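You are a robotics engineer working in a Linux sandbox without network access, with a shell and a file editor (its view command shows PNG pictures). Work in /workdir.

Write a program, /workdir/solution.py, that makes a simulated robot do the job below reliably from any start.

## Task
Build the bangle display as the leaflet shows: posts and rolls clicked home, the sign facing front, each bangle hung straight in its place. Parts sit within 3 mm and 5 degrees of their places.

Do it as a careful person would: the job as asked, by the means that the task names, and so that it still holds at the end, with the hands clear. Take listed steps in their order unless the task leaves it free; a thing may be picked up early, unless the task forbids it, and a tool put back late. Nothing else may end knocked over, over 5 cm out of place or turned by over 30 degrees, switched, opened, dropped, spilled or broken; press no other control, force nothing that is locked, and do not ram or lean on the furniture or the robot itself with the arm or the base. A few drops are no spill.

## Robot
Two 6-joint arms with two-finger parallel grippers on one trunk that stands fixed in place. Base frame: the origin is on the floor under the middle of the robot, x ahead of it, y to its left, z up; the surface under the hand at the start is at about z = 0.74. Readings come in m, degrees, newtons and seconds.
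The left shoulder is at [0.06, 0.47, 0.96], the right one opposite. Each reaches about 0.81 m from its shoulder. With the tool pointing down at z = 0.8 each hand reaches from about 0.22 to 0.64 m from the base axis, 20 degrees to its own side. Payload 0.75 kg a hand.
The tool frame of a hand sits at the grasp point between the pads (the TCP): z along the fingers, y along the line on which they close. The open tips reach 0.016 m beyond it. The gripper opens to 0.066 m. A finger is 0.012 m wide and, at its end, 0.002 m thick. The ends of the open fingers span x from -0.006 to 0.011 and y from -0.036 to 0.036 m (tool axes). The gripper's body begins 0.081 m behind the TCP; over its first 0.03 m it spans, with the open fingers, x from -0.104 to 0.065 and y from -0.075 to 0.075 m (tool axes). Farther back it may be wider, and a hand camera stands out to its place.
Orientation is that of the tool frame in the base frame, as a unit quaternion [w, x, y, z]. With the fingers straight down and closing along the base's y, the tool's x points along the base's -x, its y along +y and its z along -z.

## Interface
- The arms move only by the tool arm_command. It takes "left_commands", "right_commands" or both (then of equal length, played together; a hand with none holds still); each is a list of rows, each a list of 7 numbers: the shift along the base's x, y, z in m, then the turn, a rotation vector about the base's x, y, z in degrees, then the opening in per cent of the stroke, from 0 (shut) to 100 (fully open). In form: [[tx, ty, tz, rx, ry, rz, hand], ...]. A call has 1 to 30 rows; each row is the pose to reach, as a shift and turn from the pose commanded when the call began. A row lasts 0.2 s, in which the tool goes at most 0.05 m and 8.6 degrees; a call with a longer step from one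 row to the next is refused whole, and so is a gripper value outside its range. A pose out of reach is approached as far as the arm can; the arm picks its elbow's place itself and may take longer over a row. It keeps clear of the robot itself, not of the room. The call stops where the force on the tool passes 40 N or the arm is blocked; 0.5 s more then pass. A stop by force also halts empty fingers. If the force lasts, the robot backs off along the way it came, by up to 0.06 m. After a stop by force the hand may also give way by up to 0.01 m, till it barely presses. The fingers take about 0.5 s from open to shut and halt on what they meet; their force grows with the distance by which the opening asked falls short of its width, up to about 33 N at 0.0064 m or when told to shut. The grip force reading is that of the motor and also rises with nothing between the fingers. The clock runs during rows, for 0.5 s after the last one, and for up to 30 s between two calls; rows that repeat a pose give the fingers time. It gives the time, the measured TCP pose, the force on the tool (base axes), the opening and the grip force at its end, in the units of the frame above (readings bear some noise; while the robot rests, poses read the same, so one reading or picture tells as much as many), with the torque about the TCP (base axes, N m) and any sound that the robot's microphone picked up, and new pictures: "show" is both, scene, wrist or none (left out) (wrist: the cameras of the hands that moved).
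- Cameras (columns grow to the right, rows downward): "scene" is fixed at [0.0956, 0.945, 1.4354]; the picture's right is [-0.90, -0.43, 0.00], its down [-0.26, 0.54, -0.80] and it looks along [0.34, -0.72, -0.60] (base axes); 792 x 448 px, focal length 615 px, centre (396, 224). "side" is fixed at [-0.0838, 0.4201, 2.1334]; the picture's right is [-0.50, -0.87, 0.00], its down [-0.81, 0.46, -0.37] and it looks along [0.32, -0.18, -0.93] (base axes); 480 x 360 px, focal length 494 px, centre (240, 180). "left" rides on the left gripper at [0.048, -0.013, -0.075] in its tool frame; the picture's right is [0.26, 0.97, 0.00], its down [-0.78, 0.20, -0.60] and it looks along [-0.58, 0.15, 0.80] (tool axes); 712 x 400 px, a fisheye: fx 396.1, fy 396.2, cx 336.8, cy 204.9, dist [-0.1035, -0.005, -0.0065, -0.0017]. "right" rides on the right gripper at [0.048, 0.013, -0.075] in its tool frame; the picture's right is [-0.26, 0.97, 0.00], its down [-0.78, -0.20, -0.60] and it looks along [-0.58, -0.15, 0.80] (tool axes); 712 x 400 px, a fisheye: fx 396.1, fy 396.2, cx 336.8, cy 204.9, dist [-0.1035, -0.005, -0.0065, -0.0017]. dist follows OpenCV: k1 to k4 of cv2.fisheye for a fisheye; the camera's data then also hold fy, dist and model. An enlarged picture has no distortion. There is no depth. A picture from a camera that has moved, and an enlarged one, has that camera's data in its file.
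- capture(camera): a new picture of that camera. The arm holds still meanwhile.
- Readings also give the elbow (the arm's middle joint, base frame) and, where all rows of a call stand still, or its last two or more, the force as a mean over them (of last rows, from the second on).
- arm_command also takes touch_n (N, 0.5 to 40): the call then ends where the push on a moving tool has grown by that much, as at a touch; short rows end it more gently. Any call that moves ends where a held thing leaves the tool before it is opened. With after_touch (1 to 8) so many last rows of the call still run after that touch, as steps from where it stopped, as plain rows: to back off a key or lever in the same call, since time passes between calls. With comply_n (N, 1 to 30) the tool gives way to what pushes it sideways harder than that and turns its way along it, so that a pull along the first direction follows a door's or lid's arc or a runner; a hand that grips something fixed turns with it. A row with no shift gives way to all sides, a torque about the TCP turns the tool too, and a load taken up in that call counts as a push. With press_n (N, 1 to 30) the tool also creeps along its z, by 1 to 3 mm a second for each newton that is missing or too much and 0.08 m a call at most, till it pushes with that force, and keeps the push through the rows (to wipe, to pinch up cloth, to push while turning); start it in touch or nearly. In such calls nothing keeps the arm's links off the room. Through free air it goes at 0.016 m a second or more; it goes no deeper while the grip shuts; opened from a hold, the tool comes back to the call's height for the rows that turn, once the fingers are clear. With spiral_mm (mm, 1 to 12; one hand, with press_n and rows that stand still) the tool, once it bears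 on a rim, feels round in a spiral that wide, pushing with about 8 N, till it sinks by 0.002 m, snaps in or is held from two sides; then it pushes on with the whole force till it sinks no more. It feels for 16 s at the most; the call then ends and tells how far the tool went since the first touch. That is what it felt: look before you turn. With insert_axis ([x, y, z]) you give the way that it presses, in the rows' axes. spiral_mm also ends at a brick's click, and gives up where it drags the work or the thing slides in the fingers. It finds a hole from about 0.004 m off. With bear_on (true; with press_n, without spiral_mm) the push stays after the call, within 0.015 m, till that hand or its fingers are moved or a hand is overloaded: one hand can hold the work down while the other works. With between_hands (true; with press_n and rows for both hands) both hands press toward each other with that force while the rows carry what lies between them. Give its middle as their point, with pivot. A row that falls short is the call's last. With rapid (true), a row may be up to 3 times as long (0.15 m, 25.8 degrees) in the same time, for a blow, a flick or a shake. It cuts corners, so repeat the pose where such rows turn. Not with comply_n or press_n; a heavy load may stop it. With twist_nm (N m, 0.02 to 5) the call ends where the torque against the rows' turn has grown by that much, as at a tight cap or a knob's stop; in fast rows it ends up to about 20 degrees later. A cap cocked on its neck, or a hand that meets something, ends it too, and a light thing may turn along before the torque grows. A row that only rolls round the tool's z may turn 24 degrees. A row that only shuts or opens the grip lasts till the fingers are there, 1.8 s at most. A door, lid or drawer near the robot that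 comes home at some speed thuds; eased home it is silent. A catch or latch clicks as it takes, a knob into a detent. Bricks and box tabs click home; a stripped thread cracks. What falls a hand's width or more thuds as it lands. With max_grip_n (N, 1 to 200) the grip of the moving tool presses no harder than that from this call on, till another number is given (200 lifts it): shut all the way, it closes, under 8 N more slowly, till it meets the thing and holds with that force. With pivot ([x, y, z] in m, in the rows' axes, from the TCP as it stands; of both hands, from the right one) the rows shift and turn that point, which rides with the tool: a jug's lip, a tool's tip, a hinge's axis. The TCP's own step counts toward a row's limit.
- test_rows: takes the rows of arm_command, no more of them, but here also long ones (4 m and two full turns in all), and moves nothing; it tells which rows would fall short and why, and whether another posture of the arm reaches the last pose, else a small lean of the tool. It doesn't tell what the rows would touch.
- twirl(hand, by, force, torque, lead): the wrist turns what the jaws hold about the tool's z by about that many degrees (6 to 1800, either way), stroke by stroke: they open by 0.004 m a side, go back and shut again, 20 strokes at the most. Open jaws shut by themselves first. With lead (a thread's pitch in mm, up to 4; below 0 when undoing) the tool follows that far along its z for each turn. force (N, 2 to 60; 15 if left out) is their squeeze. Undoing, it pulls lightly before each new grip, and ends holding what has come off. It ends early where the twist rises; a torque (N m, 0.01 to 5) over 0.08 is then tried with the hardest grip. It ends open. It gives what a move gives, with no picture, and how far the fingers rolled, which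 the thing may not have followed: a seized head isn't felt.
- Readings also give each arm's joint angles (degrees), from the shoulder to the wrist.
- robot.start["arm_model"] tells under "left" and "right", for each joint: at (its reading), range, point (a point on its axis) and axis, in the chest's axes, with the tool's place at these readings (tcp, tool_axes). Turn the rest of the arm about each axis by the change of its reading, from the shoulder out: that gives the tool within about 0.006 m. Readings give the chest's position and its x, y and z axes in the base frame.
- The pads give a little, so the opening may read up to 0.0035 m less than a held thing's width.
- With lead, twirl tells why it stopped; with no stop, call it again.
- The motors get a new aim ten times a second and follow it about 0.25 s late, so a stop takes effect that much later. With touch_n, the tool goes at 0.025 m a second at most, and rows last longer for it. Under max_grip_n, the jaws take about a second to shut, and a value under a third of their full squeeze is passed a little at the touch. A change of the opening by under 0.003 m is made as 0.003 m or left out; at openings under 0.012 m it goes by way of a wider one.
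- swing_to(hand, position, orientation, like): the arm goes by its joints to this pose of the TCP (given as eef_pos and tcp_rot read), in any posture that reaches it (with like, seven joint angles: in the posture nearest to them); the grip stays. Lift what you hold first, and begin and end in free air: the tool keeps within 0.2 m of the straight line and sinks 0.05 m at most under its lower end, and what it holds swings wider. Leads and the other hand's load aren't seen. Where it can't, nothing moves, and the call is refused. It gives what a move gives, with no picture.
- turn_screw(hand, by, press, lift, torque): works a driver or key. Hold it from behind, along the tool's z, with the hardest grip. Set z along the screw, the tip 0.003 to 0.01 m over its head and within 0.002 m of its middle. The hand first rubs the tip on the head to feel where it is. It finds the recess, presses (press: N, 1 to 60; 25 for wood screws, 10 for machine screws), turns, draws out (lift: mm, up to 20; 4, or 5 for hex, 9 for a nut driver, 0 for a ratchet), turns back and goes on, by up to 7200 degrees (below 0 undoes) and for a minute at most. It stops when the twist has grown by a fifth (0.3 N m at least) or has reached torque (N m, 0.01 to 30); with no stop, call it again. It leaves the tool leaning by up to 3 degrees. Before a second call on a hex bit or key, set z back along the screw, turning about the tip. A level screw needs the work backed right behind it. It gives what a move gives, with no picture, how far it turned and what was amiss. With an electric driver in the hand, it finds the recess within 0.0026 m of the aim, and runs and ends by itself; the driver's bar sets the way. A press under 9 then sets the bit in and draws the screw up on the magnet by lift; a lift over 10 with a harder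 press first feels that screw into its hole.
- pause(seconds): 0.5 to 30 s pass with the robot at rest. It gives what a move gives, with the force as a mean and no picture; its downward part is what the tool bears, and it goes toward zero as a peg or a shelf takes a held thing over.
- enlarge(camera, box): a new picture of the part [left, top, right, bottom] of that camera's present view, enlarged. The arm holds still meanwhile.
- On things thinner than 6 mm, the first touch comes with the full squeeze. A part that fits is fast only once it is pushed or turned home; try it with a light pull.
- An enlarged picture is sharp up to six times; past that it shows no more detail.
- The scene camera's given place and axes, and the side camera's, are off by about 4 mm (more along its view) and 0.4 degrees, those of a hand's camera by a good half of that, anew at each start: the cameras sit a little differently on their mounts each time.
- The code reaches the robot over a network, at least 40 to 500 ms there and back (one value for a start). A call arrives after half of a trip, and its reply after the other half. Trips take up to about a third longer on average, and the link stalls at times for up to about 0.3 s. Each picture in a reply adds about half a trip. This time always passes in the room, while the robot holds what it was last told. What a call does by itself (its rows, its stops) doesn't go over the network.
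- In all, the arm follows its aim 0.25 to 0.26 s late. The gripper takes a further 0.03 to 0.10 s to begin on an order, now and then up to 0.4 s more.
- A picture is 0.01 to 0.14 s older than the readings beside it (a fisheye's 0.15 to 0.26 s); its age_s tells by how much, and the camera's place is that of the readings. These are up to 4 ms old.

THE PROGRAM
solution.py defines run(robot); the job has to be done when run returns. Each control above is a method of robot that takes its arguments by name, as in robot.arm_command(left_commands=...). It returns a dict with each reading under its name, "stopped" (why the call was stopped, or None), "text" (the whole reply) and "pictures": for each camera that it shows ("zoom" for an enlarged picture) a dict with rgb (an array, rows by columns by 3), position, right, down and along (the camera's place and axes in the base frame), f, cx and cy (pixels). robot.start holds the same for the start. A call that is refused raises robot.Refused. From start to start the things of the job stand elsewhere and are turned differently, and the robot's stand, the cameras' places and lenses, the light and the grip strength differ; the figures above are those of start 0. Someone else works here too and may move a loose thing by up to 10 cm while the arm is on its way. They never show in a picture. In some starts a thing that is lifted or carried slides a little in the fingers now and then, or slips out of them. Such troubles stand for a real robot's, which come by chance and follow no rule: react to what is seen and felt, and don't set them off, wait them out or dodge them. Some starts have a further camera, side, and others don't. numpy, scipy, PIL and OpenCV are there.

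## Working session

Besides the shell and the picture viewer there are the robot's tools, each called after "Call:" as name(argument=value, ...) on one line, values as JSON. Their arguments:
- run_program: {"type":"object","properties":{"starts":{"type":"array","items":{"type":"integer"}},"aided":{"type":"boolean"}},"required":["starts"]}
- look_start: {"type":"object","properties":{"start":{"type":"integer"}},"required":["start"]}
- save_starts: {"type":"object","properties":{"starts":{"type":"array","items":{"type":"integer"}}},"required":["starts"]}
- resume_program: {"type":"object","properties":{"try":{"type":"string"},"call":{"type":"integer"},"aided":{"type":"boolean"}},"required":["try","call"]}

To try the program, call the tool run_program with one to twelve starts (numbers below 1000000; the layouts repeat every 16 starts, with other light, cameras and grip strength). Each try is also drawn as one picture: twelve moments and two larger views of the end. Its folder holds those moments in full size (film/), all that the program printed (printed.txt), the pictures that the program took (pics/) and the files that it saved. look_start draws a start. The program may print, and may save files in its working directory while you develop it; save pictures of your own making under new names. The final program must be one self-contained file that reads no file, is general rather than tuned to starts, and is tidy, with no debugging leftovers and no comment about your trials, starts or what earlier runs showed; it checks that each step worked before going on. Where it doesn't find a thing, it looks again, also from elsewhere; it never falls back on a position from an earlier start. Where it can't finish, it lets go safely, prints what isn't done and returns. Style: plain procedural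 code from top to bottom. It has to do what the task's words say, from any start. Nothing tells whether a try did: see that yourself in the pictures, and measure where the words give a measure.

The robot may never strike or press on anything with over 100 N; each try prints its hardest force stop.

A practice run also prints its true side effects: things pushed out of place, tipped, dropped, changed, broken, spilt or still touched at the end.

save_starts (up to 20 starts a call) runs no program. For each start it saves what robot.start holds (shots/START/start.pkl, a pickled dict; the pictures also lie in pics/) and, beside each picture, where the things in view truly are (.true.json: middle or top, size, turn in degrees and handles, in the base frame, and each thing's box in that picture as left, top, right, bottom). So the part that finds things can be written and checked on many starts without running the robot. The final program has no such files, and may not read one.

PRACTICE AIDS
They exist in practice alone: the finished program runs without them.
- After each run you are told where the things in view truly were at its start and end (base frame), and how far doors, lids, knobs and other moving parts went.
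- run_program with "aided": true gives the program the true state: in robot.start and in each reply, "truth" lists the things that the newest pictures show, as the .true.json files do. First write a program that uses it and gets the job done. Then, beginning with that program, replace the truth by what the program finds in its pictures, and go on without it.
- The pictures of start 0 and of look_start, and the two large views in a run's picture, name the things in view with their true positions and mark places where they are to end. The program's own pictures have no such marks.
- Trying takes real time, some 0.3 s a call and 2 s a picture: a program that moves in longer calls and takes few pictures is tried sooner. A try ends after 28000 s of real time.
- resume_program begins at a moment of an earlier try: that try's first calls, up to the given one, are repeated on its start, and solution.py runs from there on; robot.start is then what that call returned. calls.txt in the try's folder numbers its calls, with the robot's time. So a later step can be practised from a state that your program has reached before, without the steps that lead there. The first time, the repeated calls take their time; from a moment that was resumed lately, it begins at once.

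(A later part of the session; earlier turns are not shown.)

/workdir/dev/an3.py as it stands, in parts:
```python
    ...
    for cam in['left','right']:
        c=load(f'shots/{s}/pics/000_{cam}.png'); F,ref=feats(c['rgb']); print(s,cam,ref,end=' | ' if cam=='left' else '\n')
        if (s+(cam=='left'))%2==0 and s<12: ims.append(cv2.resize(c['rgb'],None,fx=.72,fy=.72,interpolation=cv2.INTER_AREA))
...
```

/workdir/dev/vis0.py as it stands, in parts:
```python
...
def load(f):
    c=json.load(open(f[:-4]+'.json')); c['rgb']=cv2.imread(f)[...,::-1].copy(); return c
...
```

View /tmp/a.png

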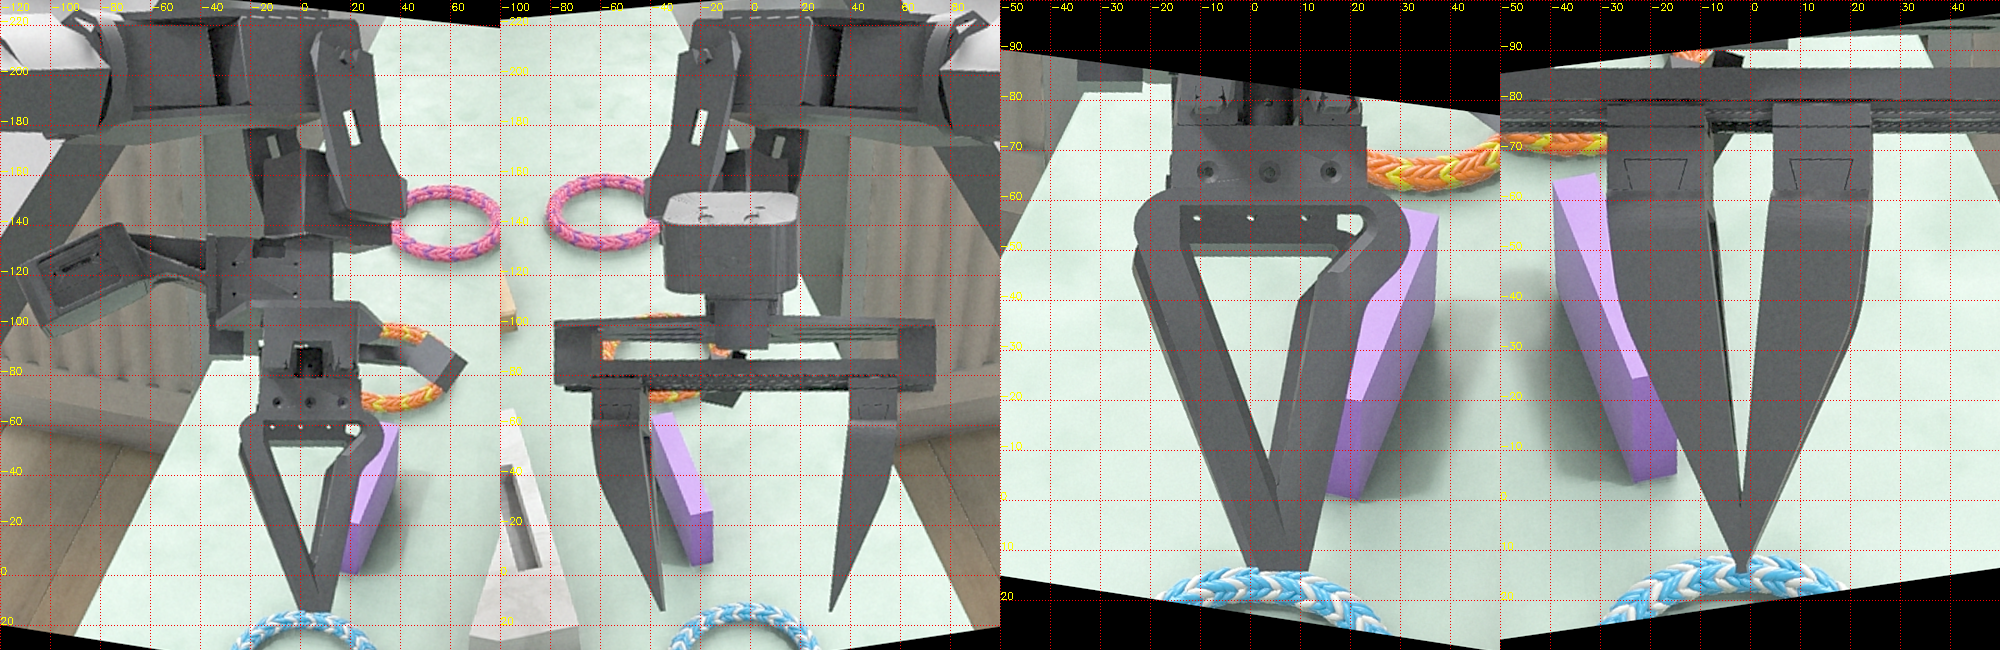

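View /tmp/b.png

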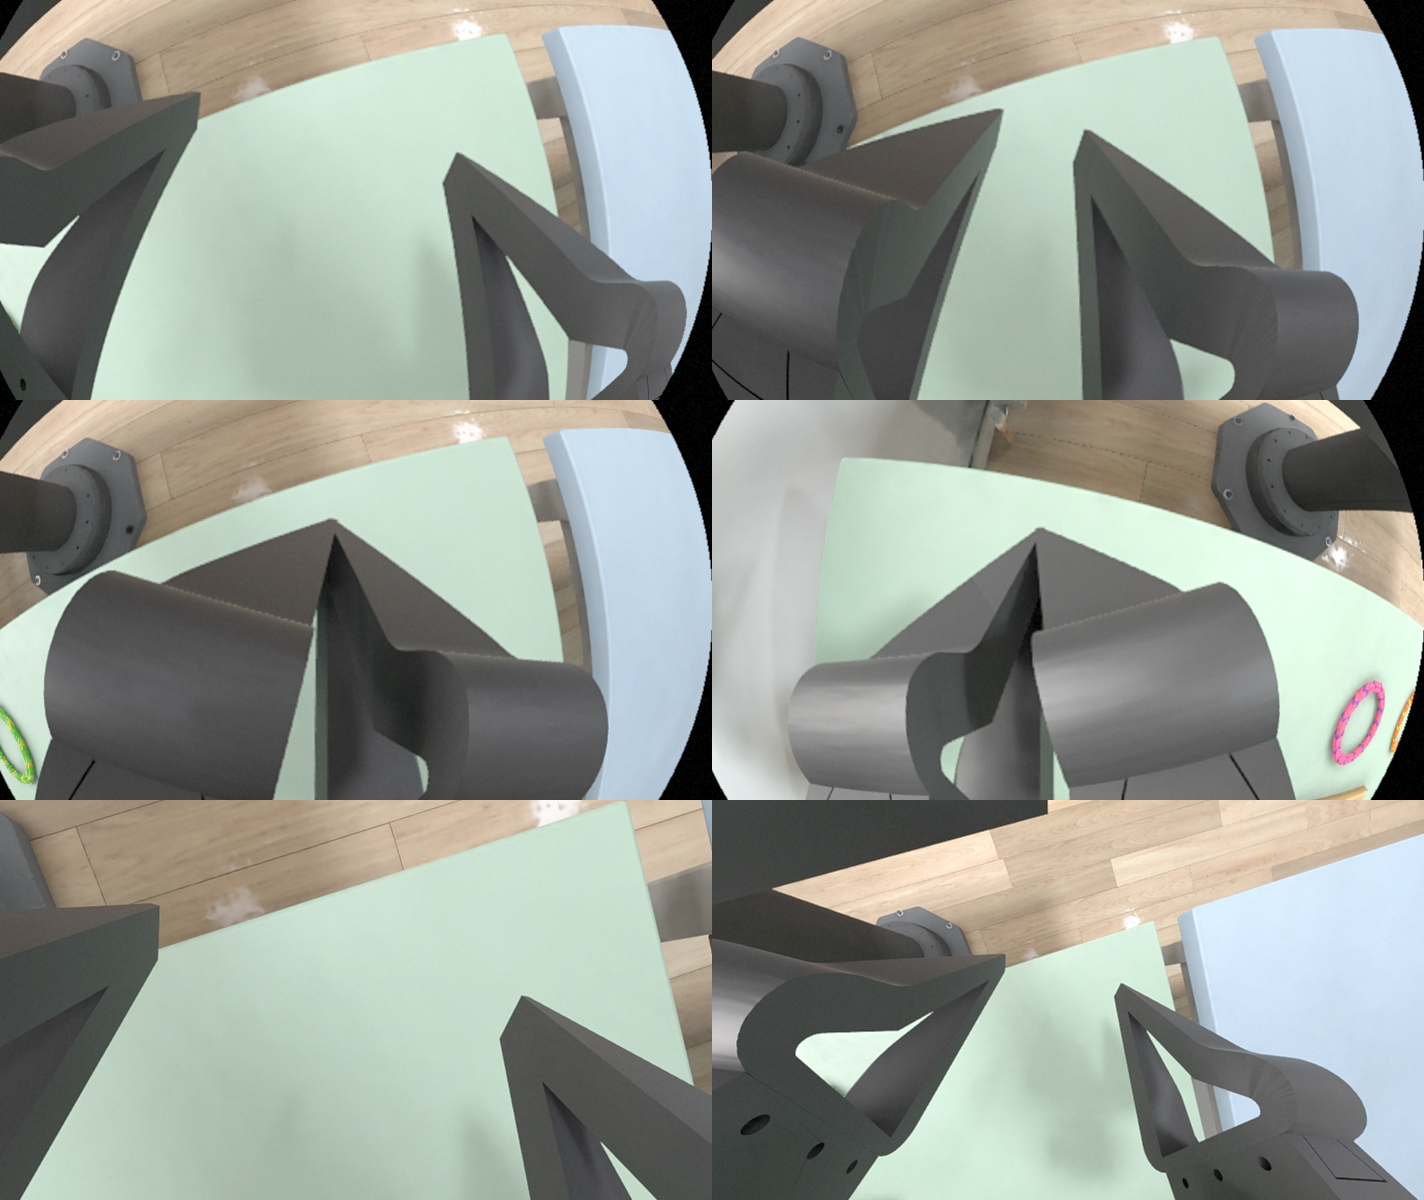

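```bash
cd /workdir; cat > dev/an5.py <<'E'
import sys; sys.path.insert(0,'dev')
from vis0 import *
from PIL import Image
np.set_printoptions(suppress=True,linewidth=200,precision=2)
def feats(rgb):
    l=np.log(cv2.GaussianBlur(rgb.astype(np.float32),(0,0),.6)+6)
    F=np.stack([l[...,1]-(l[...,0]+l[...,2])/2,l[...,0]-l[...,2],l.mean(2)],-1)
    m=(F[...,0]>.08)&(F[...,0]<.35)&(abs(F[...,1])<.45)&(F[...,2]>4); ref=np.median(F[m],0)
    return F-ref
D={}
for s in range(16):
    for cam in['left','right']:
        c=load(f'shots/{s}/pics/000_{cam}.png'); F=feats(c['rgb'])
        for t in json.load(open(f'shots/{s}/pics/000_{cam}.true.json'))['things']:
            l,tp,r,b=t['box']
            if l<=1 or tp<=1 or r>=690 or b>=398 or t['name']=='leaflet': continue
            f=F[tp:b,l:r].reshape(-1,3); col=c['rgb'][tp:b,l:r].reshape(-1,3)
            if t['name']!='black roll' and (f[:,2]<-.8).mean()>.1: continue
            if t['name']=='black roll' and (b>200 and not 200<l<r<470): continue
            k=np.random.permutation(len(f))[:500]
            D.setdefault(t['name'],[]).append(np.c_[f[k],col[k]])
ims=[]
for n in sorted(D):
    X=np.vstack(D[n]); im=np.full((400,400,3),255,np.uint8)
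    for g in np.arange(-1,1.01,.25):
        im[int(200-g*150)]=200; 
    for g in np.arange(-2,2.01,.5): im[:,min(399,int(200+g*100))]=200
    im[200]=0; im[:,200]=0
    for x in X: im[int(np.clip(200-x[0]*150,0,399)),int(np.clip(200+x[1]*100,0,399))]=x[3:]*.8
    cv2.putText(im,n,(5,20),0,.6,(0,0,0)); ims.append(im)
    k=(X[:,0]<-.07)|(abs(X[:,1])>.3)|(X[:,0]>.15); print(n,len(D[n]),np.percentile(X[k,:3],[5,50,95],axis=0).T.round(2).tolist())
Image.fromarray(np.vstack([np.hstack(ims[:5]),np.hstack(ims[5:])])).save('/tmp/a.png')
E
python3 dev/an5.py
```

```text
Traceback (most recent call last):
  File "/workdir/dev/an5.py", line 15, in <module>
    l,tp,r,b=t['box']
             ~^^^^^^^
KeyError: 'box'
```

View /tmp/a.png

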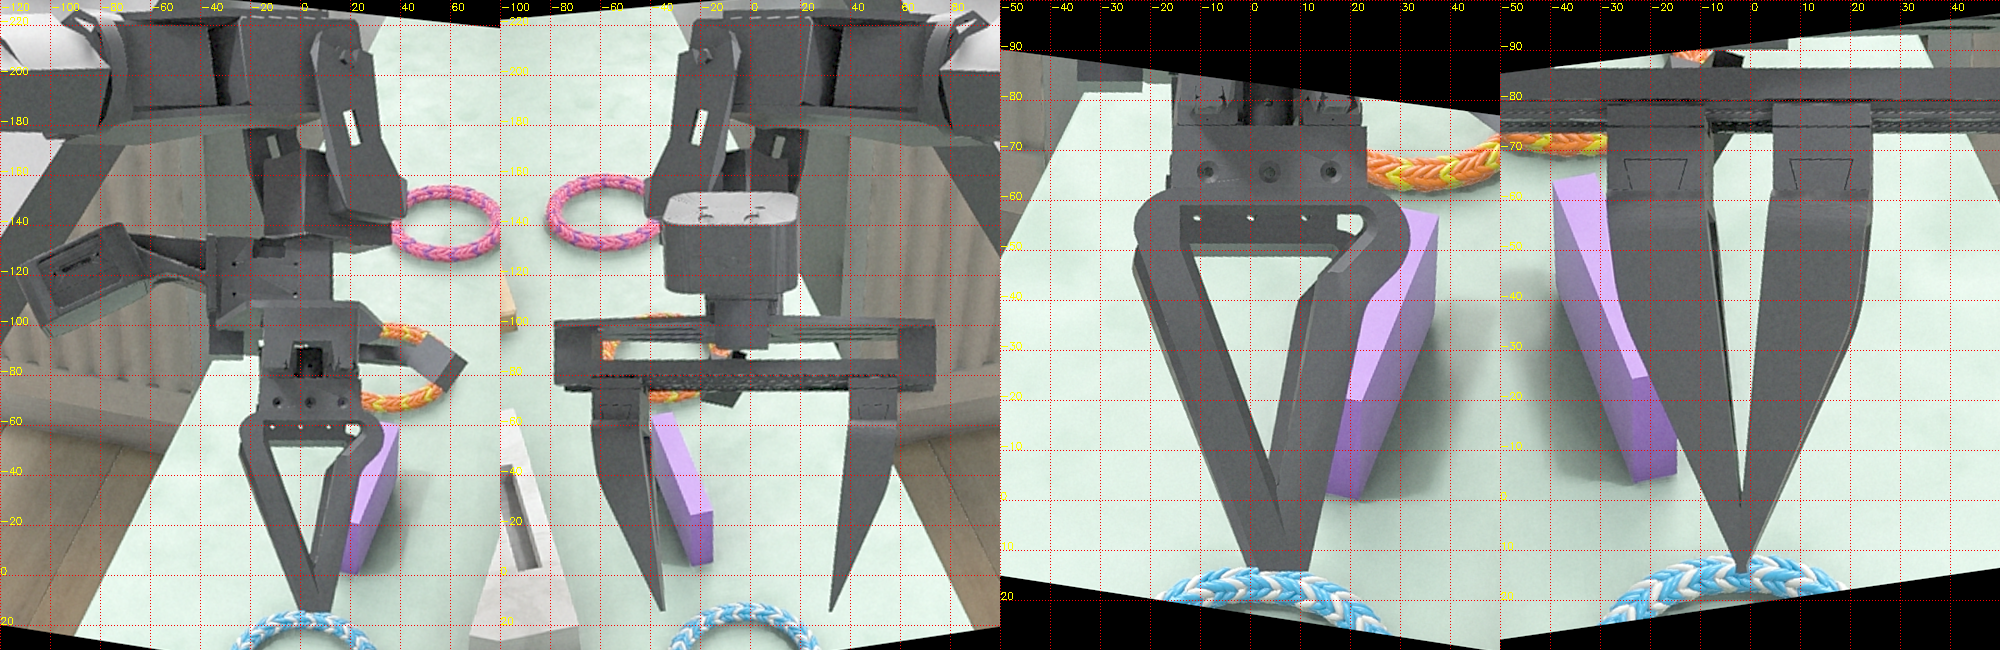

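```bash
cd /workdir; sed -i "s/            l,tp,r,b=t\['box'\]/            if 'box' not in t: continue\n            l,tp,r,b=t['box']/" dev/an5.py; rm /tmp/a.png; python3 dev/an5.py
```

```text
black roll 18 [[-0.15, -0.13, -0.04], [-0.02, 0.03, 0.66], [-1.12, -0.86, -0.31]]
blue bangle 9 [[-0.09, -0.0, 0.15], [-1.06, -0.49, -0.13], [-0.45, -0.16, 0.14]]
cream roll 17 [[-0.11, -0.1, -0.04], [0.1, 0.17, 0.59], [-0.63, 0.22, 0.37]]
green bangle 11 [[0.16, 0.51, 0.97], [0.11, 0.59, 1.19], [-0.77, -0.42, -0.13]]
marble plinth 2 [[-0.13, -0.12, -0.1], [-0.0, 0.06, 0.08], [-0.75, 0.15, 0.41]]
name sign 11 [[-0.81, -0.64, -0.1], [-0.28, -0.24, -0.04], [-0.58, -0.13, 0.05]]
orange bangle 6 [[-0.17, -0.03, 0.35], [0.21, 1.32, 2.05], [-0.92, -0.4, -0.02]]
pink bangle 9 [[-0.9, -0.64, -0.09], [0.06, 0.35, 0.64], [-0.64, -0.25, 0.02]]
short post 23 [[-0.06, -0.03, -0.0], [0.31, 0.68, 0.79], [-0.59, -0.17, 0.04]]
tall post 16 [[-0.08, -0.04, -0.02], [0.28, 0.69, 0.78], [-0.77, -0.11, 0.06]]
```

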